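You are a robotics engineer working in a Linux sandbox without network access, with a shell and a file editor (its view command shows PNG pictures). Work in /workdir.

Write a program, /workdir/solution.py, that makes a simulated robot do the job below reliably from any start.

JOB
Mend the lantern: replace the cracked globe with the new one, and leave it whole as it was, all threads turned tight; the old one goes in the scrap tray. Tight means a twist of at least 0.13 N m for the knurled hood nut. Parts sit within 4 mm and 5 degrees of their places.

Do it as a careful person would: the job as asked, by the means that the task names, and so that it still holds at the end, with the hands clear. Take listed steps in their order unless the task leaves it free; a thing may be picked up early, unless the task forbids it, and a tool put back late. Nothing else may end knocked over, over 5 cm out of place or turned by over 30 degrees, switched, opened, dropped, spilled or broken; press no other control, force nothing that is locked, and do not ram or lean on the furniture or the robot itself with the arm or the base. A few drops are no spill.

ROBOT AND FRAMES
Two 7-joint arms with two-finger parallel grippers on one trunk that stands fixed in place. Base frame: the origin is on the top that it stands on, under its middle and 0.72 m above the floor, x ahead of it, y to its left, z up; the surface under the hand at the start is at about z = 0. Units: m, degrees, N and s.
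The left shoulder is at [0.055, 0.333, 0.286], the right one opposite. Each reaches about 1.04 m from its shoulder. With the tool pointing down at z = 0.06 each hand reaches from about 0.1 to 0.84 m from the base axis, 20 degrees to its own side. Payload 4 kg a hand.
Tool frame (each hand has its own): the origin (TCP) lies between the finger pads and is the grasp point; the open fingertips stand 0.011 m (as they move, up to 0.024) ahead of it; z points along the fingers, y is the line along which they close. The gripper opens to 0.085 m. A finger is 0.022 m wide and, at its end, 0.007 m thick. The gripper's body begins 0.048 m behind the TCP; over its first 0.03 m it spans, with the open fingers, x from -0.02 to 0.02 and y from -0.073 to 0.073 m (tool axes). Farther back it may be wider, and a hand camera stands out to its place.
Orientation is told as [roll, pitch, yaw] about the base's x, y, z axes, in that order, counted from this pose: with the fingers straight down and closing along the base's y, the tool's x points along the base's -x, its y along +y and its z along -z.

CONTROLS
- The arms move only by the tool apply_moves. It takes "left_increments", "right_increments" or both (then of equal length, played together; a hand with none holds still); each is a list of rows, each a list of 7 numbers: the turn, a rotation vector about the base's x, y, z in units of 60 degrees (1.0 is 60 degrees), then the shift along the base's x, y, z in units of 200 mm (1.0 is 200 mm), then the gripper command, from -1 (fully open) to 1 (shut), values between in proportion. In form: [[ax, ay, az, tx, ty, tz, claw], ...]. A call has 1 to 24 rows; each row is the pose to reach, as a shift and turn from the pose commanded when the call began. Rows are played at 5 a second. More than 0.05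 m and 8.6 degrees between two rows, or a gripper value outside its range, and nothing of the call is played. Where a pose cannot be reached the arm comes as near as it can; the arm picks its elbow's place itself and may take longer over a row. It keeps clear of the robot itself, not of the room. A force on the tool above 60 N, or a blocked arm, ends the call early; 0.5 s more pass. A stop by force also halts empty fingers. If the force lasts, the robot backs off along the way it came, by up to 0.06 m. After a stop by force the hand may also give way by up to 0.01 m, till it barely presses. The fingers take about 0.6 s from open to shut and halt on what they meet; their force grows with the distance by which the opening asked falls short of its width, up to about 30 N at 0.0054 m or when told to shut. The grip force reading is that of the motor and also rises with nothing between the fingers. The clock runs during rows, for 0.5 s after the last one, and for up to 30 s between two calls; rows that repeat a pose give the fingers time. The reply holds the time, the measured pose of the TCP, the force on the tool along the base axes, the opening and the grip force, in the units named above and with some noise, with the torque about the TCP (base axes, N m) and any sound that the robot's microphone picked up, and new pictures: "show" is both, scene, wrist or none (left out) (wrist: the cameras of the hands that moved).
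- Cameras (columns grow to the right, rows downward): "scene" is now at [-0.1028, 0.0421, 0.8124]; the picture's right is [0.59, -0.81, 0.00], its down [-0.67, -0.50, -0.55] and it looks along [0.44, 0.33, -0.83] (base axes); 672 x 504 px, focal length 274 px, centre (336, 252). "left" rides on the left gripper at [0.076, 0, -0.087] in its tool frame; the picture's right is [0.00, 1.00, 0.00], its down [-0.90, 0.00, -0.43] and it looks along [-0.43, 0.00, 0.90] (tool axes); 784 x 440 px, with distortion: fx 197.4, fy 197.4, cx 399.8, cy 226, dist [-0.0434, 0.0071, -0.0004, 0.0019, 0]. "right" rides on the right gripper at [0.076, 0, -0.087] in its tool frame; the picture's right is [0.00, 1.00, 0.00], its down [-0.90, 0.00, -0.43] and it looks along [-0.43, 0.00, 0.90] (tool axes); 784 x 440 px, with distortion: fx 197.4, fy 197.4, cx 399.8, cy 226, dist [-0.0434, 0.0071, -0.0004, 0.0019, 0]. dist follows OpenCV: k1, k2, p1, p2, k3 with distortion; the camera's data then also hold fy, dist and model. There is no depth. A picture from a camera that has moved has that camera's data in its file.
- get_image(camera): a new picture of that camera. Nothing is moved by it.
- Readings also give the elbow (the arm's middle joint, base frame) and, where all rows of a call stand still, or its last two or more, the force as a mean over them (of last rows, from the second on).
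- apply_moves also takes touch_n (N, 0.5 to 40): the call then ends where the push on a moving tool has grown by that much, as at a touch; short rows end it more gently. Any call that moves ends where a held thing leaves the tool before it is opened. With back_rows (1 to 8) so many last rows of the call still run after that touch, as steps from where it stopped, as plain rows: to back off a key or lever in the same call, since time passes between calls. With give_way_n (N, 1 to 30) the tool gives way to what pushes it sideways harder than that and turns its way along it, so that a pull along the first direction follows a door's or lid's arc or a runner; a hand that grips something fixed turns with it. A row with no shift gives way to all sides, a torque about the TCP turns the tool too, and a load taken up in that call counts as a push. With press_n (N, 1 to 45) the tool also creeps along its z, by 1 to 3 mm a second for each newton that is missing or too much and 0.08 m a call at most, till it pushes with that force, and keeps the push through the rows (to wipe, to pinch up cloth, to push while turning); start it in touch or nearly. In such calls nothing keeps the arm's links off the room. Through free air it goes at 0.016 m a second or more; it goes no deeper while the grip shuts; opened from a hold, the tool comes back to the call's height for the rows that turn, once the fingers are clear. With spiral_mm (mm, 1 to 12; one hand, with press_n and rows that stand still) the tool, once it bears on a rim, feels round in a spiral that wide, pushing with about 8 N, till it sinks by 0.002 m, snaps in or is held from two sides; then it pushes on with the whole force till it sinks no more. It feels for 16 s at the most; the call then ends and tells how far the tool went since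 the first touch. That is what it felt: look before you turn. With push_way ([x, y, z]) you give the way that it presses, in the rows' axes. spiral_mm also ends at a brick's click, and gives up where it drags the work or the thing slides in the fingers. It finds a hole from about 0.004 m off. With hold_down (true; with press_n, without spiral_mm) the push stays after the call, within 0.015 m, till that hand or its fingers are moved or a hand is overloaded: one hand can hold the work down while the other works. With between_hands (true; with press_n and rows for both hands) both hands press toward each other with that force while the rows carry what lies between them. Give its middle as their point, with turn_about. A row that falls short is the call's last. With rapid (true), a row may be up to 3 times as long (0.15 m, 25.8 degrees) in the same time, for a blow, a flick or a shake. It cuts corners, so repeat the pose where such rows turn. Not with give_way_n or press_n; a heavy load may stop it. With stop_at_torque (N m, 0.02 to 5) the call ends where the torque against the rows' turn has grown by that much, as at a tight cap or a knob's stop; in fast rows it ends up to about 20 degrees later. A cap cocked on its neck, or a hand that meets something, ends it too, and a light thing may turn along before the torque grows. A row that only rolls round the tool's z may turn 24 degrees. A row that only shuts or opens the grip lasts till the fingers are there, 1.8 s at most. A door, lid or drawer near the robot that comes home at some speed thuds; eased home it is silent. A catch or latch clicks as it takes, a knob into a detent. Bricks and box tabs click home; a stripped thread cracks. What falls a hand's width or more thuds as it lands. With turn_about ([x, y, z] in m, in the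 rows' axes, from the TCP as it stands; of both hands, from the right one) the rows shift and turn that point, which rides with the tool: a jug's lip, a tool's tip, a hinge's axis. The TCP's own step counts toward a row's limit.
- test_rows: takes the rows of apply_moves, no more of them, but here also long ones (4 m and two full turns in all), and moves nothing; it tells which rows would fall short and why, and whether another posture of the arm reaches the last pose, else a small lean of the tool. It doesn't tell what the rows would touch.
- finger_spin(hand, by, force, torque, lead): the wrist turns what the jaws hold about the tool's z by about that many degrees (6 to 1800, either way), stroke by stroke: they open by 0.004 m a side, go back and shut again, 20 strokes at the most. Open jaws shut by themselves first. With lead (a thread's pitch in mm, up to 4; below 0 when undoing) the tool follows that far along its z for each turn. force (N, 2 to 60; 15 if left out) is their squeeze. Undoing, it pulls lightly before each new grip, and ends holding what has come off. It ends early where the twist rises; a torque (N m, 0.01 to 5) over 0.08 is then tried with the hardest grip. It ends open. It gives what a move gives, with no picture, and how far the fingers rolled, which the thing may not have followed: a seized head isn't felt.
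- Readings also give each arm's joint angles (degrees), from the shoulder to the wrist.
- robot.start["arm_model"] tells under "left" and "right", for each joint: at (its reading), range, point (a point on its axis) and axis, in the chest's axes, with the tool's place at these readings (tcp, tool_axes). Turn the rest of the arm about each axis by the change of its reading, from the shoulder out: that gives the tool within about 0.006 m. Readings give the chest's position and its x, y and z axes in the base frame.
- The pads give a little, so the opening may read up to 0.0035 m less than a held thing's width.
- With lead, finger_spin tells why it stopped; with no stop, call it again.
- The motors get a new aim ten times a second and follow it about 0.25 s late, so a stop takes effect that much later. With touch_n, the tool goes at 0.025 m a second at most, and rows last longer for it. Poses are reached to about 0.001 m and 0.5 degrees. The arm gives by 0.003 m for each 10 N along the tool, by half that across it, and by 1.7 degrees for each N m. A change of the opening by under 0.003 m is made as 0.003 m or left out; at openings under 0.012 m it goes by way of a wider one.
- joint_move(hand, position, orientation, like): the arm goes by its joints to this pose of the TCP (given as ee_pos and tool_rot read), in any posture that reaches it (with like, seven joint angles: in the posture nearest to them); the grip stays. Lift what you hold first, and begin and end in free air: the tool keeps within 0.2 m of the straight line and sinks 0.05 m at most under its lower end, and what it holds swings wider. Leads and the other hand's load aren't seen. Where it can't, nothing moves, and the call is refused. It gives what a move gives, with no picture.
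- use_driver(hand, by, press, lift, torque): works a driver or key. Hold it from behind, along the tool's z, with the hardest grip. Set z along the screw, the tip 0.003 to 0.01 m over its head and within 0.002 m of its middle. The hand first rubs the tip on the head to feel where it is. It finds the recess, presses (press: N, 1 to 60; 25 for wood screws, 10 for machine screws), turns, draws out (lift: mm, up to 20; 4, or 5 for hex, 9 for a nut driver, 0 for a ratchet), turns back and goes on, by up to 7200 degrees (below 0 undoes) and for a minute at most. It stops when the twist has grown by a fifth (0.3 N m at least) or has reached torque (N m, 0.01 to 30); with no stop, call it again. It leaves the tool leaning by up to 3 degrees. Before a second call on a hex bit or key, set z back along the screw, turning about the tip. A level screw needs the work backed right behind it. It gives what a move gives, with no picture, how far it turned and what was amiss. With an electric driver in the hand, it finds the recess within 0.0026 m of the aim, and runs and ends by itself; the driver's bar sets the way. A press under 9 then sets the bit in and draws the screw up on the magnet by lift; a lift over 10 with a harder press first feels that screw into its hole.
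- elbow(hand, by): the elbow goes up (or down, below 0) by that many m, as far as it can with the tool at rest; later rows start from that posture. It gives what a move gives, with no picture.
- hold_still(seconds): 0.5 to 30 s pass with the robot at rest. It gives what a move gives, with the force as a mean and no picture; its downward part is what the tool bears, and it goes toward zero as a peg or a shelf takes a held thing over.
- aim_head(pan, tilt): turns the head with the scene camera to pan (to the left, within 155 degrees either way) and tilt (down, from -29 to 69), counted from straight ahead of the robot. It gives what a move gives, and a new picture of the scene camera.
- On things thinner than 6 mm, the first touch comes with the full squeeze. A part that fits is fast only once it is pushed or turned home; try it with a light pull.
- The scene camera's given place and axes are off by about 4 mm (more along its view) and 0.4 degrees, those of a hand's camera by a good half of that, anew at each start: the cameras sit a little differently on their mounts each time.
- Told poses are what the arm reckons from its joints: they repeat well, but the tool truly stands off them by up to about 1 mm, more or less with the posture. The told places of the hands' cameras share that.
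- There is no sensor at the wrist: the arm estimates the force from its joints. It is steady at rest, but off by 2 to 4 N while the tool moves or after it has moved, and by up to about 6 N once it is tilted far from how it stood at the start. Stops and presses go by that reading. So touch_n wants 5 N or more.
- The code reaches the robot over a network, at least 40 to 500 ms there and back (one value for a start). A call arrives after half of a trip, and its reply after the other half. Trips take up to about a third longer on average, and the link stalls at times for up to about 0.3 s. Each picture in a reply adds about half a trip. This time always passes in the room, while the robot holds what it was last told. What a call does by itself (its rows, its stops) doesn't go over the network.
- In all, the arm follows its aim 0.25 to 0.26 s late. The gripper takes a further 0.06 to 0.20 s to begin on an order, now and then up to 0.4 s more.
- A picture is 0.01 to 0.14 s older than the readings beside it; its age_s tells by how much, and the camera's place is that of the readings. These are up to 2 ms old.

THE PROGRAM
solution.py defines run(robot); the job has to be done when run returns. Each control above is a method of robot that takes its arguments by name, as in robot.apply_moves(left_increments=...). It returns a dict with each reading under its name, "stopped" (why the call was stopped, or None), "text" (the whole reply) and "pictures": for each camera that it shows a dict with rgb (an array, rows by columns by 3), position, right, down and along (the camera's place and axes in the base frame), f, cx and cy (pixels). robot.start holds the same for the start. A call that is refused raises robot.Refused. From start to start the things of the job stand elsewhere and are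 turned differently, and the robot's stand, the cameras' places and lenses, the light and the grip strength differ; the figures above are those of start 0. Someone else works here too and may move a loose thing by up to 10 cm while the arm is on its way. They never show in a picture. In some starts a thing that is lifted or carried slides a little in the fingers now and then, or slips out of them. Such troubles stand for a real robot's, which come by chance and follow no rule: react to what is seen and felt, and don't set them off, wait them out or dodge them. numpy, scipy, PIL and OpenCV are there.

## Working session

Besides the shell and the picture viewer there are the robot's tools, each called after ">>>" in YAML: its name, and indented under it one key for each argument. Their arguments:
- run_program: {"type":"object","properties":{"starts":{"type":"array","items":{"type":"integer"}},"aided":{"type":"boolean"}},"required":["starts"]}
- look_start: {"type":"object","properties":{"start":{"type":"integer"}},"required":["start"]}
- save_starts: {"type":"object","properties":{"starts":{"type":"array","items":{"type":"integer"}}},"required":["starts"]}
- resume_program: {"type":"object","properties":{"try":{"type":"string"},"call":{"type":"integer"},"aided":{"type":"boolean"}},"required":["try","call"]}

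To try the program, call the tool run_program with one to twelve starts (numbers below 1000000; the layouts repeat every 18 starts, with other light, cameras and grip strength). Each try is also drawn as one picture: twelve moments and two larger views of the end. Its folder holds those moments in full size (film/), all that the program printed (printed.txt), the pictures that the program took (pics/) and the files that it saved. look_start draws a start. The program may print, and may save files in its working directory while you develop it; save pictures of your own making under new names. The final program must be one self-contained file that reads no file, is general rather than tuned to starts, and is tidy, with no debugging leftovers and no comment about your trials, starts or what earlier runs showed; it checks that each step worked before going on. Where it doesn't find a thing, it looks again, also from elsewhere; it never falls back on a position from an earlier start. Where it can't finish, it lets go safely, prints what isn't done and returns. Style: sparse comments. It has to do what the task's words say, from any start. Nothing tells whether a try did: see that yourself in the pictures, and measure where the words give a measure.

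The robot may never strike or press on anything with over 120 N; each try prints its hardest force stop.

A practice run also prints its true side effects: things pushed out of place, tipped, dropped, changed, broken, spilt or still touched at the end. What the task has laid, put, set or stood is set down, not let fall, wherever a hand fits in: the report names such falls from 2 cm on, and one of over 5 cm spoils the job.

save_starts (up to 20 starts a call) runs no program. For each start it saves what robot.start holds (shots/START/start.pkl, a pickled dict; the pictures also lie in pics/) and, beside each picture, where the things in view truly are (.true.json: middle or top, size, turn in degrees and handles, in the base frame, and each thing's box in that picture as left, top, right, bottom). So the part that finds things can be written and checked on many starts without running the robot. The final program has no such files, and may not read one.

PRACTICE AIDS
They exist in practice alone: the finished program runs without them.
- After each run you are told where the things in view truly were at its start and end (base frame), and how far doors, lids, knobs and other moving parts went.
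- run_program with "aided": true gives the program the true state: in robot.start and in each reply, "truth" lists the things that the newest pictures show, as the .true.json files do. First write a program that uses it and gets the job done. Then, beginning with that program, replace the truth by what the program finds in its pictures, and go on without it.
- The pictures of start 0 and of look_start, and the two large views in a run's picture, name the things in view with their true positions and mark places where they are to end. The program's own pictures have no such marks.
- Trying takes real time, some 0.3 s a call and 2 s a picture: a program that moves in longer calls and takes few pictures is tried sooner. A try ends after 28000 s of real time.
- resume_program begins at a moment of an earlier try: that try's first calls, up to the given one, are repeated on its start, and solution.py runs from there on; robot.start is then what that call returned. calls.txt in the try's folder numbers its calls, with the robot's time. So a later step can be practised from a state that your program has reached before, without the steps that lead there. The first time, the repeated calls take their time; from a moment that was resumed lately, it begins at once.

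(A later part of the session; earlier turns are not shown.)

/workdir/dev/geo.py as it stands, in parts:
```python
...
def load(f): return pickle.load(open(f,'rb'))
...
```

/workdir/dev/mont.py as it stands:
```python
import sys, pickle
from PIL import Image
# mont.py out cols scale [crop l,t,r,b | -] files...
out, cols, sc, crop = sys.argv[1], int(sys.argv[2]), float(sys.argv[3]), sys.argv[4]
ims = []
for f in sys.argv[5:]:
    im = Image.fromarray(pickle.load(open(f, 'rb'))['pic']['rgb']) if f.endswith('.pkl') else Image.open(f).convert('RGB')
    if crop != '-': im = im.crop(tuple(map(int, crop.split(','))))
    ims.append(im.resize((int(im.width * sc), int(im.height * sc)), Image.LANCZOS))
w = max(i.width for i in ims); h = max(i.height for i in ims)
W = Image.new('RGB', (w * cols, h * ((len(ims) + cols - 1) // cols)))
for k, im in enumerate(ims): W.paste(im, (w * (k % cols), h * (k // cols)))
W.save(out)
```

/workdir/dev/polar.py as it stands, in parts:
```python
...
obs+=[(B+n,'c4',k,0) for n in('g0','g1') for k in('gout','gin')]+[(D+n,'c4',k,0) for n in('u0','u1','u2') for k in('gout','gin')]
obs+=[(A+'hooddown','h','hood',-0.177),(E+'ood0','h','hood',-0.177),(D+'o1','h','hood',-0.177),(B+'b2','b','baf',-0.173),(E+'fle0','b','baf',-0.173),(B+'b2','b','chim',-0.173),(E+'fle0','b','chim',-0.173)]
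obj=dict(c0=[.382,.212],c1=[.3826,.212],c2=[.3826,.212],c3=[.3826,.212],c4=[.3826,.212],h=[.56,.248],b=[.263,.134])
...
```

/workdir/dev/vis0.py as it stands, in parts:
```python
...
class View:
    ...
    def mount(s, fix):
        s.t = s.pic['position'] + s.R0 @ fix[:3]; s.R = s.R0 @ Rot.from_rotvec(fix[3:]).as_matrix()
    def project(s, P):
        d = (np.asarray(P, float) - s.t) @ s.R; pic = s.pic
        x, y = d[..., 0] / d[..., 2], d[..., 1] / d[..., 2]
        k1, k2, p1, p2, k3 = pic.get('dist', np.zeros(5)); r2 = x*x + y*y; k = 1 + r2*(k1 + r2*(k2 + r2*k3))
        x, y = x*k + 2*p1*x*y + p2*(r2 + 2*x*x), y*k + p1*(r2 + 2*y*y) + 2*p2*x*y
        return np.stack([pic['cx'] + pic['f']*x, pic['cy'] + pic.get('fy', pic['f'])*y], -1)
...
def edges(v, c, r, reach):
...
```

View /tmp/a.png

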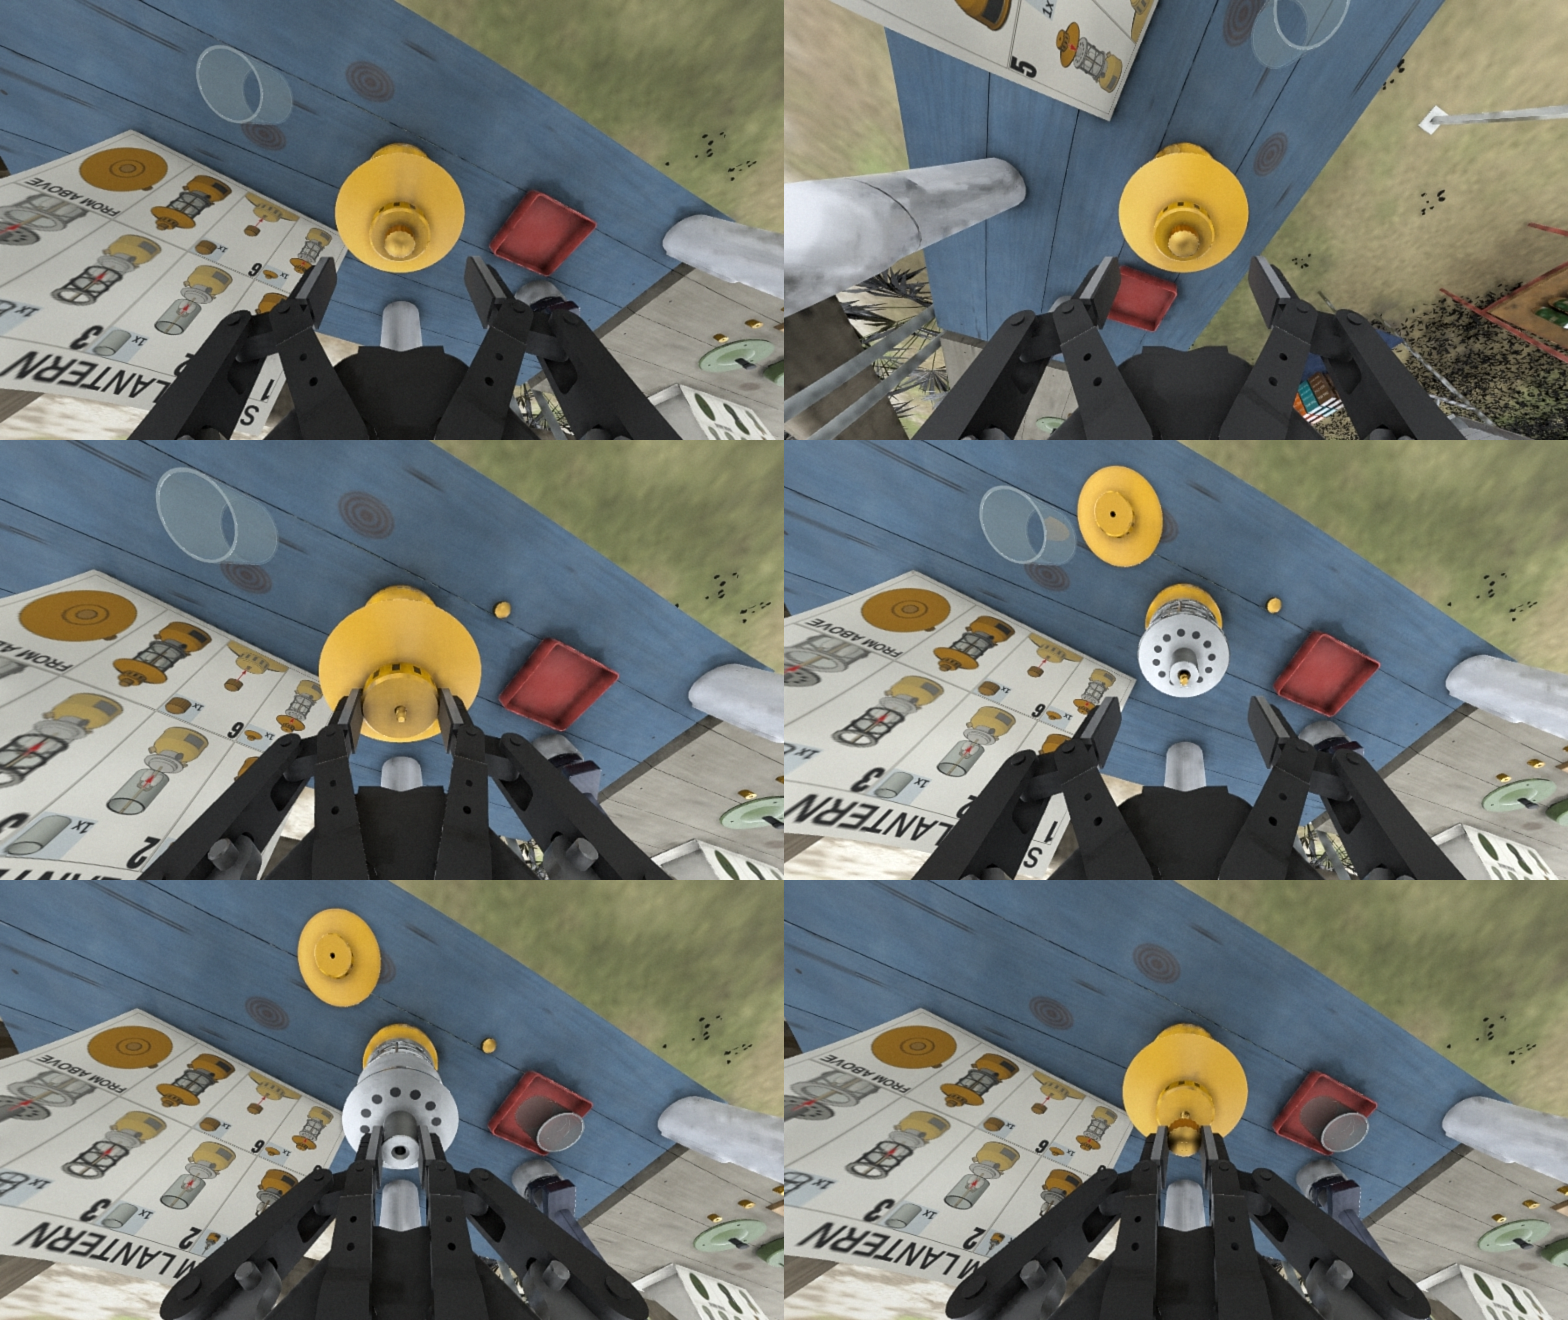

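```bash
cd /workdir && cat > dev/crop.py <<'E'
import sys; sys.path.insert(0,'dev')
from vis0 import *
from PIL import Image
def crop(f,P,h=40,sc=5,fix=np.load('dev/fix4.npy')):
    d=pickle.load(open(f,'rb')); v=View(d['pic'],fix)
    if P is None: P=d['p']+0.015*d['R'][:,2]
    u=v.project(P).round().astype(int)
    return np.array(Image.fromarray(d['pic']['rgb']).crop((u[0]-h,u[1]-h,u[0]+h,u[1]+h)).resize((2*h*sc,2*h*sc),Image.BICUBIC))
if __name__=='__main__':
    T=[.3826,.2122,.221]
    ims=[crop('runs/'+f+'.pkl',P) for f,P in [('006_start4/hood0',T),('006_start4/baf1',T),('007_start4/g0',T),('007_start4/g1',T),('009_start4/s0',T),('009_start4/u1',T),('010_start4/fle2',None),('010_start4/ood2',None),('010_start4/nut0',[.355,.056,.012]),('010_start4/nut1',None),('010_start4/nut2',None),('006_start4/nutup',None)]]
    Image.fromarray(np.vstack([np.hstack(ims[i:i+4]) for i in (0,4,8)])).save('/tmp/a.png')
E
python dev/crop.py; python - <<'E'
import json,numpy as np
for s in range(18):
    T={}
    for c in ('scene','left','right'):
        j=json.load(open(f'/workdir/shots/{s}/pics/000_{c}.true.json'))
        for t in (j if isinstance(j,list) else j.get('things',j.get('truth'))): T[t['name']]=t
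    import pickle; st=pickle.load(open(f'/workdir/shots/{s}/start.pkl','rb'))
    f=lambda n:(np.round(T[n]['centre'][:2],3).tolist(),T[n]['yaw']) if n in T else None
    print(s,'lan',f('lantern hood'),'gl',f('globe')[0],'tray',f('scrap tray'),'leaf',f('lantern leaflet'),'L',np.round(st['left_ee_pos'],2),'R',np.round(st['right_ee_pos'],2),st['head pan, tilt'])
E
```

```text
0 lan ([0.255, 0.283], -135.0) gl [0.153, 0.187] tray None leaf ([0.37, 0.014], -133.0) L [0.31 0.45 0.46] R [0.46 0.02 0.36] [36.4, 56.6]
1 lan ([0.311, 0.142], 45.0) gl [0.493, 0.244] tray None leaf ([0.355, 0.539], 58.0) L [0.42 0.35 0.4 ] R [ 0.46 -0.02  0.36] [-8.7, 68.8]
2 lan ([0.311, 0.142], 45.0) gl [0.431, 0.263] tray None leaf ([0.363, 0.551], 39.0) L [0.41 0.47 0.41] R [ 0.38 -0.01  0.44] [9.7, 68.8]
3 lan ([0.255, 0.283], -135.0) gl [0.153, 0.168] tray ([0.453, 0.509], -135.0) leaf ([0.396, -0.018], -126.0) L [0.37 0.5  0.41] R [0.38 0.02 0.42] [41.6, 63.8]
4 lan ([0.382, 0.212], 45.0) gl [0.581, 0.36] tray ([0.184, -0.014], 45.0) leaf ([0.407, 0.552], 39.0) L [0.31 0.34 0.41] R [0.38 0.   0.39] [10.3, 65.9]
5 lan ([0.12, 0.12], 90.0) gl [0.181, 0.296] tray None leaf None L [0.26 0.27 0.46] R [0.38 0.02 0.45] [20.8, 68.8]
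6 lan ([0.382, 0.212], 45.0) gl [0.482, 0.319] tray ([0.184, -0.014], 45.0) leaf ([0.296, 0.517], 27.0) L [0.34 0.42 0.47] R [0.38 0.02 0.41] [4.2, 61.5]
7 lan ([0.255, 0.354], -135.0) gl [0.105, 0.122] tray None leaf ([0.407, 0.115], -138.0) L [0.36 0.49 0.45] R [0.37 0.07 0.44] [31.6, 61.3]
8 lan ([0.212, -0.042], 135.0) gl [0.194, 0.154] tray ([0.438, -0.241], 135.0) leaf None L [0.37 0.07 0.36] R [ 0.4  -0.22  0.4 ] [4.6, 64.3]
9 lan ([0.212, -0.042], 135.0) gl [0.201, 0.166] tray None leaf None L [0.45 0.07 0.41] R [ 0.3  -0.23  0.47] [-12.5, 65.0]
10 lan ([0.311, 0.142], 45.0) gl [0.463, 0.301] tray None leaf ([0.353, 0.543], 54.0) L [0.37 0.4  0.43] R [ 0.46 -0.02  0.36] [7.7, 65.6]
11 lan ([0.255, 0.283], -135.0) gl [0.125, 0.147] tray ([0.453, 0.509], -135.0) leaf ([0.341, -0.003], -120.0) L [0.43 0.46 0.39] R [0.38 0.   0.41] [34.2, 66.0]
12 lan ([0.311, 0.141], 45.0) gl [0.514, 0.32] tray None leaf ([0.284, 0.541], 36.0) L [0.33 0.32 0.41] R [0.38 0.01 0.4 ] [12.0, 64.9]
13 lan ([0.382, 0.212], 45.0) gl [0.478, 0.337] tray None leaf ([0.28, 0.576], 46.0) L [0.37 0.51 0.4 ] R [0.37 0.03 0.45] [20.5, 61.5]
14 lan ([0.255, 0.283], -135.0) gl [0.123, 0.169] tray ([0.453, 0.509], -135.0) leaf ([0.364, -0.035], -126.0) L [0.39 0.5  0.42] R [0.46 0.01 0.36] [58.9, 65.5]
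15 lan ([0.311, 0.142], 45.0) gl [0.506, 0.205] tray None leaf None L [0.24 0.29 0.48] R [0.38 0.02 0.38] [-5.2, 62.2]
16 lan ([0.311, 0.141], 45.0) gl [0.463, 0.192] tray None leaf ([0.313, 0.582], 51.0) L [0.41 0.36 0.41] R [0.38 0.   0.38] [10.6, 64.6]
17 lan ([0.255, 0.283], -135.0) gl [0.028, 0.15] tray ([0.453, 0.509], -135.0) leaf ([0.3, 0.005], -122.0) L [0.37 0.51 0.4 ] R [0.46 0.05 0.36] [17.8, 68.8]
```

View /tmp/a.png

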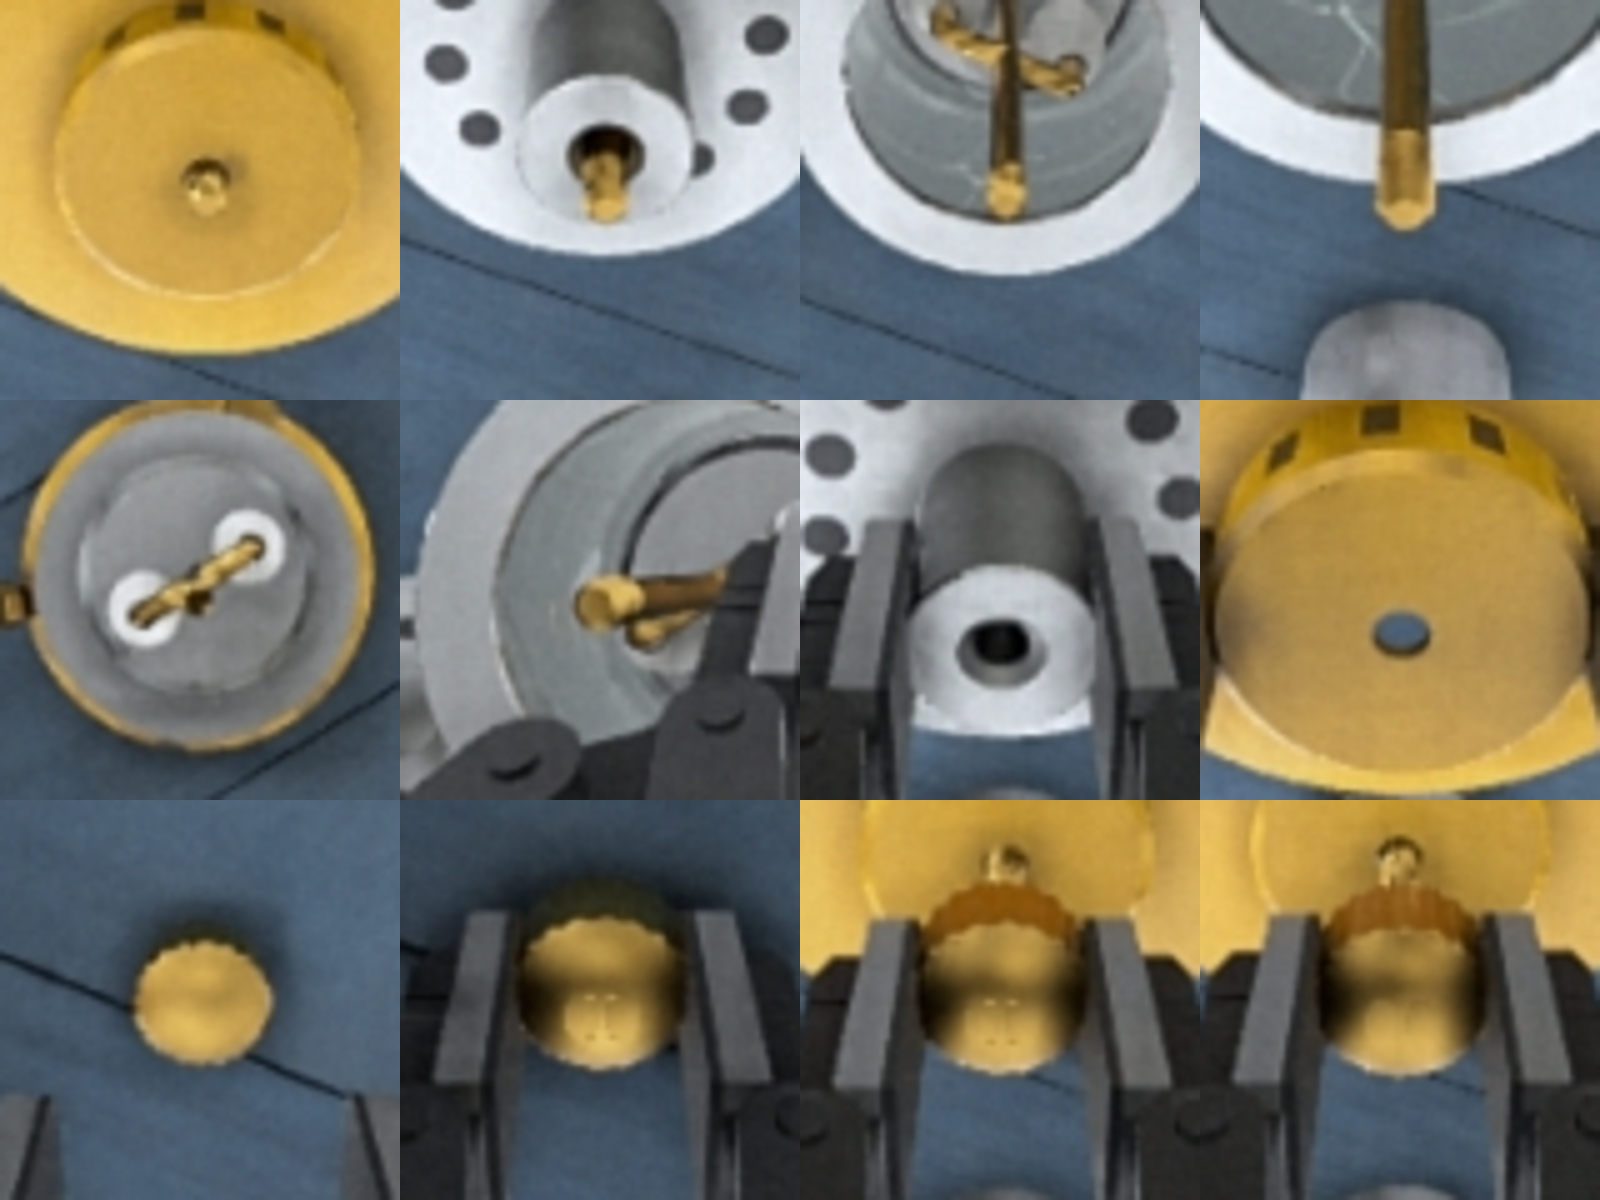

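```bash
cd /workdir && cat > dev/polar2.py <<'E'
import sys; sys.path.insert(0,'dev')
from vis0 import *
L=lambda f: pickle.load(open(f,'rb'))
def run(obs,obj,circ,sg):
    V={f:View(L(f+'.pkl')['pic']) for f,_,_,_ in obs}
    ck=list(circ); ok_=list(obj)
    x0=np.r_[np.zeros(6),np.ravel([circ[k] for k in ck]),np.ravel([obj[k] for k in ok_])]
    sig=np.r_[[.005]*3,[.005]*3,np.ravel([sg[k] for k in ck]),[.005]*2*len(ok_)]
    def unpack(x): return x[:6],dict(zip(ck,x[6:6+2*len(ck)].reshape(-1,2))),dict(zip(ok_,x[6+2*len(ck):].reshape(-1,2)))
    x=x0.copy()
    for reach in (8,5,3,2,1.5):
        fix,C,O=unpack(x); M=[]
        for f,o,k,dz in obs:
            V[f].mount(fix); M.append(edges(V[f],np.r_[O[o],C[k][1]+dz],C[k][0],reach))
        def res(x,split=False):
            fix,C,O=unpack(x); out=[]
            for (f,o,k,dz),(e,n,ok) in zip(obs,M):
                V[f].mount(fix); out.append(np.sum((V[f].project(np.r_[O[o],C[k][1]+dz]+C[k][0]*RING)-e)*n,1)[ok])
            return out if split else np.r_[np.concatenate(out),(x-x0)/sig*0.5]
        x=least_squares(res,x,x_scale=sig,loss='cauchy',f_scale=0.3).x
    fix,C,O=unpack(x); print((fix[:3]*1000).round(2),np.degrees(fix[3:]).round(2),{k:(v*1000).round(2).tolist() for k,v in C.items()},{k:(v*1000).round(2).tolist() for k,v in O.items()})
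    for ob,r in zip(obs,res(x,True)): print(ob[0][-6:],len(r),np.median(r).round(2),np.median(np.abs(r)).round(2),end=' | ')
    print()
for s,c in ((4,[.382,.212]),(12,[.311,.141])):
    A=f'runs/006_start{s}/'
    d=L(A+'hooddown.pkl'); h=[t for t in d['truth'] if t['name']=='lantern hood'][0]['centre']
    print(s,h,d['pic']['f'],[np.round(L(A+f'cal{k}.pkl')['p'],4).tolist() for k in range(4)], [t for t in L(A+'cal0.pkl')['truth'] if t['name']=='lantern hood'])
    obs=[(A+f'cal{k}','c0','hood',0) for k in range(4)]+[(A+'hood0','c1','hood',0),(A+'nutup','c1','hood',0),(A+'hood1','c2','hood',0),(A+'hooddown','h','hood',-0.177)]
    obj=dict(c0=c,c1=c,c2=c,h=h[:2])
    for z in (.177,.179,.181): run(obs,obj,dict(hood=[0.064,z]),dict(hood=[.002,.00001]))
E
python dev/polar2.py
```

```text
4 [0.56, 0.248, 0.018] 197.4 [[0.3814, 0.2116, 0.2643], [0.3816, 0.2121, 0.2646], [0.3816, 0.2118, 0.2648], [0.3824, 0.2118, 0.2651]] [{'name': 'lantern hood', 'centre': [0.382, 0.212, 0.195], 'size': [0.128, 0.128, 0.036], 'yaw': 45.0, 'tilt': 0, 'foot_top_z': [0.177, 0.213]}]
[-0.36 -1.15 -6.84] [0.09 0.17 0.04] {'hood': [64.34, 177.0]} {'c0': [381.45, 212.23], 'c1': [382.85, 211.82], 'c2': [382.51, 212.83], 'h': [559.93, 247.41]}
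4/cal0 118 -0.02 0.11 | 4/cal1 117 -0.02 0.1 | 4/cal2 119 -0.09 0.16 | 4/cal3 115 0.02 0.1 | /hood0 116 -0.04 0.17 | /nutup 97 -0.09 0.19 | /hood1 101 0.06 0.13 | oddown 120 0.13 0.15 | 
[-0.4  -0.35 -8.59] [0.07 0.18 0.04] {'hood': [64.32, 179.0]} {'c0': [381.44, 212.22], 'c1': [382.83, 211.8], 'c2': [382.5, 212.83], 'h': [559.93, 247.4]}
4/cal0 118 -0.01 0.11 | 4/cal1 118 -0.03 0.08 | 4/cal2 119 -0.1 0.15 | 4/cal3 115 -0.0 0.1 | /hood0 116 -0.03 0.16 | /nutup 96 -0.1 0.22 | /hood1 101 0.04 0.11 | oddown 120 0.12 0.13 | 
[ -0.49   0.52 -10.41] [0.07 0.2  0.03] {'hood': [64.33, 181.0]} {'c0': [381.44, 212.23], 'c1': [382.83, 211.81], 'c2': [382.5, 212.85], 'h': [559.92, 247.4]}
4/cal0 118 -0.01 0.1 | 4/cal1 117 -0.03 0.1 | 4/cal2 119 -0.11 0.16 | 4/cal3 115 0.01 0.1 | /hood0 116 -0.03 0.17 | /nutup 97 -0.08 0.2 | /hood1 101 0.05 0.11 | oddown 120 0.12 0.13 | 
12 [0.188, 0.06, 0.018] 197.4 [[0.3104, 0.1416, 0.2644], [0.3109, 0.1411, 0.2646], [0.3107, 0.1412, 0.2642], [0.3108, 0.1411, 0.2645]] [{'name': 'lantern hood', 'centre': [0.311, 0.141, 0.195], 'size': [0.128, 0.128, 0.036], 'yaw': 45.0, 'tilt': 0, 'foot_top_z': [0.177, 0.213]}]
[ 0.1  -0.    7.92] [ 0.1  -0.    0.08] {'hood': [63.93, 177.0]} {'c0': [310.93, 141.51], 'c1': [311.16, 141.26], 'c2': [310.25, 140.8], 'h': [187.92, 59.97]}
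2/cal0 120 -0.13 0.19 | 2/cal1 110 0.03 0.09 | 2/cal2 118 -0.04 0.14 | 2/cal3 119 0.02 0.11 | /hood0 120 0.05 0.15 | /nutup 99 -0.03 0.18 | /hood1 96 0.01 0.1 | oddown 119 0.03 0.08 | 
[0.19 0.8  6.15] [ 0.08 -0.02  0.06] {'hood': [63.92, 179.0]} {'c0': [310.93, 141.51], 'c1': [311.15, 141.25], 'c2': [310.25, 140.77], 'h': [187.9, 59.98]}
2/cal0 120 -0.13 0.21 | 2/cal1 110 0.04 0.11 | 2/cal2 118 -0.06 0.14 | 2/cal3 119 0.02 0.12 | /hood0 120 0.03 0.15 | /nutup 99 -0.02 0.19 | /hood1 97 0.02 0.11 | oddown 119 0.03 0.07 | 
[0.18 1.7  4.33] [ 0.09 -0.02  0.06] {'hood': [63.92, 181.0]} {'c0': [310.94, 141.51], 'c1': [311.16, 141.26], 'c2': [310.24, 140.78], 'h': [187.91, 59.99]}
2/cal0 120 -0.14 0.2 | 2/cal1 109 0.02 0.11 | 2/cal2 118 -0.05 0.15 | 2/cal3 119 0.02 0.12 | /hood0 120 0.06 0.15 | /nutup 98 -0.05 0.17 | /hood1 96 0.01 0.09 | oddown 119 0.03 0.08 | 
```

```bash
cd /workdir; ls runs/009_start4/*.pkl | xargs -n1 basename | tr '\n' ' '; cd runs/009_start4; python ../../dev/mont.py /tmp/a.png 4 1.0 200,40,600,440 u0.pkl u2.pkl u3.pkl u4.pkl o0.pkl o1.pkl o2.pkl n0.pkl n1.pkl n2.pkl n3.pkl v2.pkl; python -c "
import pickle;s=pickle.load(open('/workdir/shots/4/start.pkl','rb'));print(s['arm_model']['left']['range']);print(s['arm_model']['left']['point']);print(s['pictures']['left']['right'],s['pictures']['left']['position'])"; cat /workdir/dev/e7.py
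```

```text
n0.pkl n1.pkl n2.pkl n3.pkl n4.pkl n5.pkl n6.pkl n7.pkl n8.pkl n9.pkl o0.pkl o1.pkl o2.pkl o3.pkl o4.pkl o5.pkl o6.pkl s0.pkl s1.pkl u0.pkl u1.pkl u2.pkl u3.pkl u4.pkl u5.pkl u6.pkl u7.pkl v0.pkl v1.pkl v2.pkl v3.pkl v4.pkl v5.pkl [[-175.0, 175.0], [-126.0, 126.0], [-175.0, 175.0], [2.0, 145.0], [-175.0, 175.0], [-117.0, 117.0], [-175.0, 175.0]]
[[0.06, 0.33, -0.1283], [0.0654, 0.3301, 0.0], [0.0699, 0.4268, 0.1869], [0.0643, 0.5188, 0.3762], [0.228, 0.3966, 0.4182], [0.313, 0.3367, 0.4384], [0.3128, 0.3366, 0.2709]]
[ 1.3e-03  1.0e+00 -3.0e-04] [0.237  0.3371 0.5017]
def run(robot):
    st = dict(last=robot.hold_still(seconds=0.5))
    L = Arm(robot, 'left', st); K = Kin(robot.start, 'left')
    C = np.array([0.3826, 0.2122]); ex = np.array([.7071, .7071]); ey = np.array([-.7071, .7071])
    loc = lambda a, b: C + a * ex + b * ey
    G = ('globe guard', 'cracked globe', 'storm lantern'); Z = np.array([0, 0, 1.0])
    R = down(-75, 35)
    off = 0.0372 * R[:, 1] - 0.0145 * R[:, 2]
    gp = np.r_[C, 0.171] + off
    L.move(gp + 0.1 * Z, R, w=0.024); L.look('u0'); L.move(gp + 0.03 * Z); L.look('u1')
    L.move(gp, step=0.004, touch_n=6, hold=2); L.look('u2'); L.grip(0); tr(L.look('u3'), *G)
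    L.move(gp + 0.02 * Z, step=0.003, touch_n=10); tr(L.look('u4'), *G)
    L.move(gp + 0.15 * Z, step=0.01); tr(L.look('u5'), *G); L.log('up')
    P = loc(0.13, 0.075)
    pp = np.r_[P, 0.081] + off
    L.move([*pp[:2], L.p[2]]); L.move(pp + 0.012 * Z); L.move(pp - 0.01 * Z, step=0.002, touch_n=6); L.grip(0.024)
    L.move(pp + 0.05 * Z, step=0.01); tr(L.look('u6'), *G); L.move([*pp[:2], 0.28]); L.look('u7')
    op = np.r_[C, 0.155]
    L.move(op + 0.12 * Z, w=0.085); L.look('o0'); L.move(op + 0.04 * Z); L.look('o1')
    L.move(op, step=0.004, touch_n=6, hold=2); L.look('o2'); L.grip(0); tr(L.look('o3'), *G)
    L.move(op + 0.16 * Z, step=0.01); tr(L.look('o4'), *G); L.log('up')
    tp = np.array([0.184, -0.014, 0.069]); R2 = down(-100, 35)
    L.move([*tp[:2], L.p[2]], R2); L.move(tp + 0.012 * Z); tr(L.look('o5'), *G); L.move(tp - 0.01 * Z, step=0.002, touch_n=6); L.grip(0.085)
    L.move(tp + 0.05 * Z, step=0.01); tr(L.look('o6'), *G); L.move([*tp[:2], 0.3])
    L.move(op + 0.12 * Z, R); L.look('s0'); L.move(op + 0.04 * Z); L.look('s1'); L.move(op + 0.14 * Z)
    n = np.array([0.581, 0.36, 0.065]); R3 = down(-120, 35); G = ('globe', 'storm lantern')
    L.move([*n[:2], 0.3], R3); L.move(n + 0.12 * Z); L.look('n0'); L.move(n + 0.04 * Z); L.look('n1')
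    L.move(n, step=0.004, touch_n=6, hold=2); L.look('n2'); L.grip(0); tr(L.look('n3'), *G)
    L.move([*n[:2], 0.315], step=0.02); tr(L.look('n4'), *G); L.move(op + 0.16 * Z, R); tr(L.look('n5'), *G)
    L.move(op + 0.015 * Z, step=0.01); tr(L.look('n6'), *G); L.log('over')
    L.move(op - 0.01 * Z, step=0.002, touch_n=6); L.grip(0.085); tr(L.look('n7'), *G)
    L.move(op + 0.04 * Z, step=0.01); tr(L.look('n8'), *G); L.move(op + 0.12 * Z); L.look('n9')
    G = ('globe guard', 'globe', 'storm lantern')
    L.move([*pp[:2], 0.28], w=0.024); L.move(pp + 0.03 * Z); L.move(pp, step=0.004, touch_n=6, hold=2); L.grip(0); tr(L.look('v0'), *G)
    L.move([*pp[:2], gp[2] + 0.15], step=0.02); L.move(gp + 0.15 * Z); tr(L.look('v1'), *G)
    L.move(gp + 0.09 * Z, step=0.01); tr(L.look('v2'), *G); L.log('over')
    L.move(gp + 0.05 * Z, step=0.004, touch_n=6); L.look('v3'); L.move(gp - 0.008 * Z, step=0.004, touch_n=6); tr(L.look('v4'), *G); L.grip(0.024)
    L.move(gp + 0.03 * Z, step=0.01); tr(L.look('v5'), *G); L.move(gp + 0.12 * Z)
```

View /tmp/a.png

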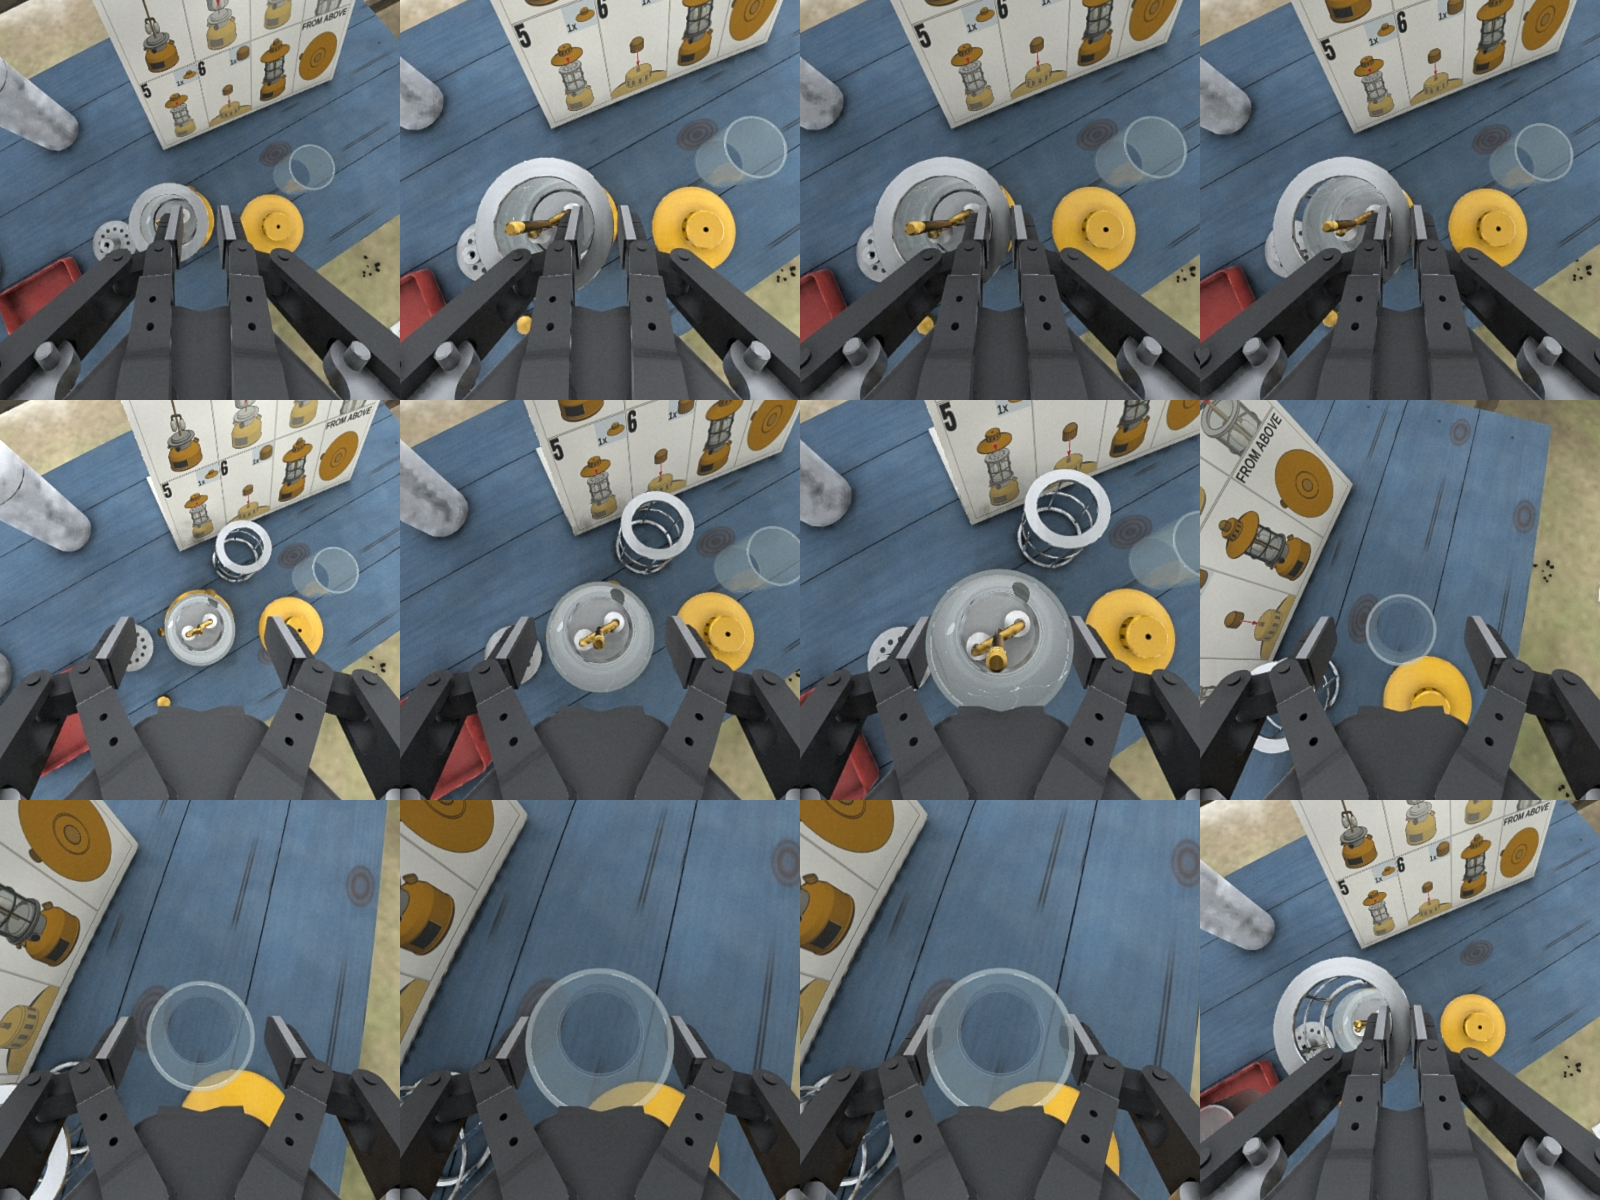

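```bash
mkdir -p /workdir/src && cd /workdir && cat > src/a_head.py <<'E'
"""Replace the cracked globe of a storm lantern and put the lantern together again."""
from dataclasses import dataclass

import cv2
import numpy as np
from scipy import ndimage
from scipy.optimize import least_squares
from scipy.signal import fftconvolve
from scipy.spatial.transform import Rotation

UP = np.array([0.0, 0.0, 1.0])
FINGERS_DOWN = np.diag([-1.0, 1.0, -1.0])
CAMERA_IN_TOOL = np.array([0.076, 0.0, -0.087])
FULL_OPEN = 0.085
ROD_TOP = 0.221


class Trouble(Exception):
    """A step that did not work."""


def unit(v):
    return v / np.linalg.norm(v, axis=-1, keepdims=True)


def dist(a, b):
    return float(np.linalg.norm(np.subtract(a[:2], b[:2])))


def wrap(degrees):
    return (degrees + 180) % 360 - 180


def heading(degrees):
    a = np.radians(degrees)
    return np.stack([np.cos(a), np.sin(a), np.zeros_like(a)], -1)


def bearing(v):
    return float(np.degrees(np.arctan2(v[1], v[0])))


def at_height(p, z):
    return np.array([p[0], p[1], z])


def turned(rotvec):
    return Rotation.from_rotvec(rotvec, degrees=True).as_matrix()


def turn_between(a, b):
    return Rotation.from_matrix(b @ a.T).as_rotvec(degrees=True)


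def attitude(yaw, lean=0.0):
    """Tool axes with the wrist leaning toward `yaw`; the camera is on the opposite side."""
    return Rotation.from_euler('yz', [lean, yaw], degrees=True).as_matrix() @ FINGERS_DOWN


def tilt_of(axis):
    return float(np.degrees(np.arccos(np.clip(axis[2], -1, 1))))


E
cat > src/b_view.py <<'E'
class View:
    """A picture and the camera that took it."""

    def __init__(self, picture, mount=np.zeros(6)):
        self.picture = picture
        self.image = cv2.GaussianBlur(picture['rgb'].astype(np.float32), (0, 0), 0.6)
        told = np.array([picture['right'], picture['down'], picture['along']]).T
        self.told_axes = Rotation.from_matrix(told).as_matrix()
        self.remount(mount)

    def remount(self, mount):
        self.eye = self.picture['position'] + self.told_axes @ mount[:3]
        self.axes = self.told_axes @ turned(mount[3:])

    def project(self, points):
        pic = self.picture
        d = (np.asarray(points, float) - self.eye) @ self.axes
        depth = np.maximum(d[..., 2], 1e-4)
        x, y = np.clip(d[..., 0] / depth, -9, 9), np.clip(d[..., 1] / depth, -9, 9)
        k1, k2, p1, p2, k3 = pic.get('dist', np.zeros(5))
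        r2 = x * x + y * y
        k = 1 + r2 * (k1 + r2 * (k2 + r2 * k3))
        u = x * k + 2 * p1 * x * y + p2 * (r2 + 2 * x * x)
        v = y * k + p1 * (r2 + 2 * y * y) + 2 * p2 * x * y
        return np.stack([pic['cx'] + pic['f'] * u, pic['cy'] + pic.get('fy', pic['f']) * v], -1)

    def sample(self, pixels, image=None, how=cv2.INTER_CUBIC):
        pixels = np.atleast_2d(pixels[..., 0]).astype(np.float32), np.atleast_2d(pixels[..., 1]).astype(np.float32)
        return cv2.remap(self.image if image is None else image, *pixels, how)

    def colours(self, points):
        return self.sample(self.project(points), how=cv2.INTER_LINEAR).reshape(*np.shape(points))


def plane(centre, half, step):
    """A level square of points; rows run along y and columns along x."""
    n = int(round(half / step))
    x, y = np.meshgrid(np.arange(-n, n + 1) * step, np.arange(-n, n + 1) * step)
    return np.asarray(centre) + np.stack([x, y, np.zeros_like(x)], -1)


def circle(foot, axis, radius, height, count=120):
    a = unit(np.cross([0.0, 1.0, 0.0], axis))
    spokes = heading(np.arange(count) * 360.0 / count)[:, :2] @ [a, np.cross(axis, a)]
    return foot + height * axis + radius * spokes


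E
cat > dev/prof.py <<'E'
import sys,pickle
exec(open('src/a_head.py').read()+open('src/b_view.py').read())
from PIL import Image
FIX=np.array([-.00038,-.00075,-.0077,.08,.17,.04])
def V(f): return View(pickle.load(open('runs/'+f+'.pkl','rb'))['pic'],FIX)
def draw(f,foot,rings,h=80,sc=5):
    v=V(f); foot=np.array(foot); u=v.project(foot+UP*rings[0][1]).round().astype(int)
    im=np.array(Image.fromarray(v.picture['rgb']).crop((u[0]-h,u[1]-h,u[0]+h,u[1]+h)).resize((2*h*sc,2*h*sc),Image.BICUBIC))
    for r,z in rings:
        for p in (v.project(circle(foot,UP,r,z,40))-u+h+.5)*sc-.5: cv2.circle(im,tuple(p.round().astype(int)),1,(255,0,0),-1)
    return im
if __name__=='__main__':
    ims=[draw('009_start4/n3',[.581,.36,0],[(.0405,.078),(.0375,.078),(.0375,0)]),draw('009_start4/o2',[.4215,.357,0],[(.0465,.083),(.0335,.083),(.045,.042),(.045,.002)],h=57,sc=7),
    draw('010_start4/fle1',[.2623,.134,0],[(.044,.003),(.012,.036),(.0055,.036)]),draw('010_start4/ood1',[.5599,.2474,0],[(.064,.001),(.026,.036),(.0037,.036)],h=100,sc=4)]
    ims=[cv2.resize(i,(800,800)) for i in ims]
    Image.fromarray(np.vstack([np.hstack(ims[:2]),np.hstack(ims[2:])])).save('/tmp/a.png')
E
python dev/prof.py
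```

```text
(no output)
```

View /tmp/a.png

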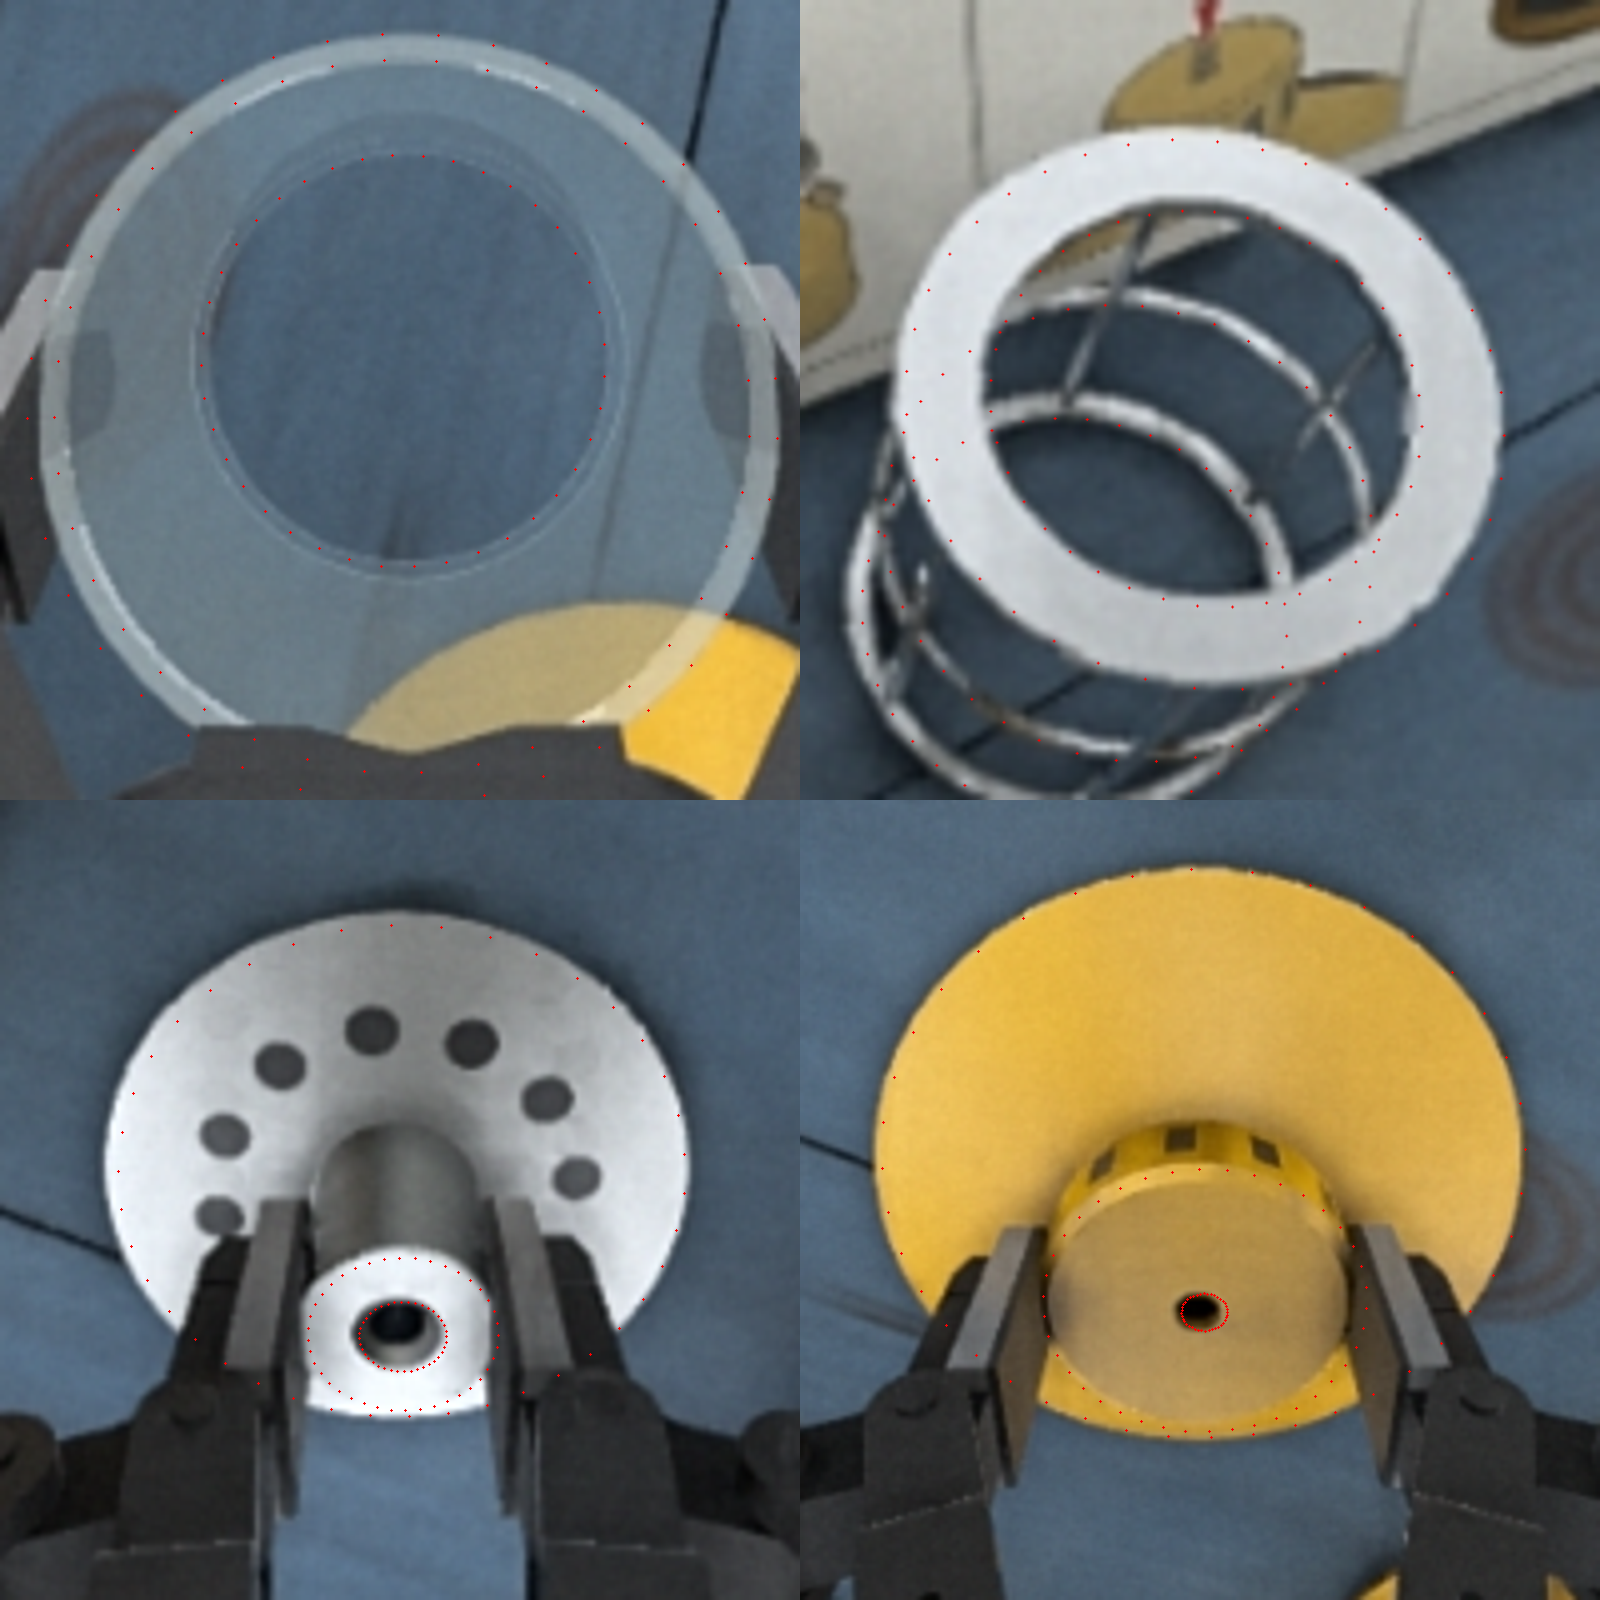

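>>> save_starts:
  starts: [18,19,20,21,22,23,24,25,26,27,28,29,30,31,32,33,34,35]

```text
shots/18: start.pkl, pics/000_scene.true.json, pics/000_right.true.json, pics/000_left.true.json
shots/19: start.pkl, pics/000_scene.true.json, pics/000_right.true.json, pics/000_left.true.json
shots/20: start.pkl, pics/000_scene.true.json, pics/000_right.true.json, pics/000_left.true.json
shots/21: start.pkl, pics/000_scene.true.json, pics/000_right.true.json, pics/000_left.true.json
shots/22: start.pkl, pics/000_scene.true.json, pics/000_right.true.json, pics/000_left.true.json
shots/23: start.pkl, pics/000_scene.true.json, pics/000_right.true.json, pics/000_left.true.json
shots/24: start.pkl, pics/000_scene.true.json, pics/000_right.true.json, pics/000_left.true.json
shots/25: start.pkl, pics/000_scene.true.json, pics/000_right.true.json, pics/000_left.true.json
shots/26: start.pkl, pics/000_scene.true.json, pics/000_right.true.json, pics/000_left.true.json
shots/27: start.pkl, pics/000_scene.true.json, pics/000_right.true.json, pics/000_left.true.json
shots/28: start.pkl, pics/000_scene.true.json, pics/000_right.true.json, pics/000_left.true.json
shots/29: start.pkl, pics/000_scene.true.json, pics/000_right.true.json, pics/000_left.true.json
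shots/30: start.pkl, pics/000_scene.true.json, pics/000_right.true.json, pics/000_left.true.json
shots/31: start.pkl, pics/000_scene.true.json, pics/000_right.true.json, pics/000_left.true.json
shots/32: start.pkl, pics/000_scene.true.json, pics/000_right.true.json, pics/000_left.true.json
shots/33: start.pkl, pics/000_scene.true.json, pics/000_right.true.json, pics/000_left.true.json
shots/34: start.pkl, pics/000_scene.true.json, pics/000_right.true.json, pics/000_left.true.json
shots/35: start.pkl, pics/000_scene.true.json, pics/000_right.true.json, pics/000_left.true.json
```

```bash
cd /workdir && python dev/mont.py /tmp/a.png 6 0.36 - $(for s in $(seq 0 35); do echo shots/$s/pics/000_left.png; done)
```

```text
(no output)
```

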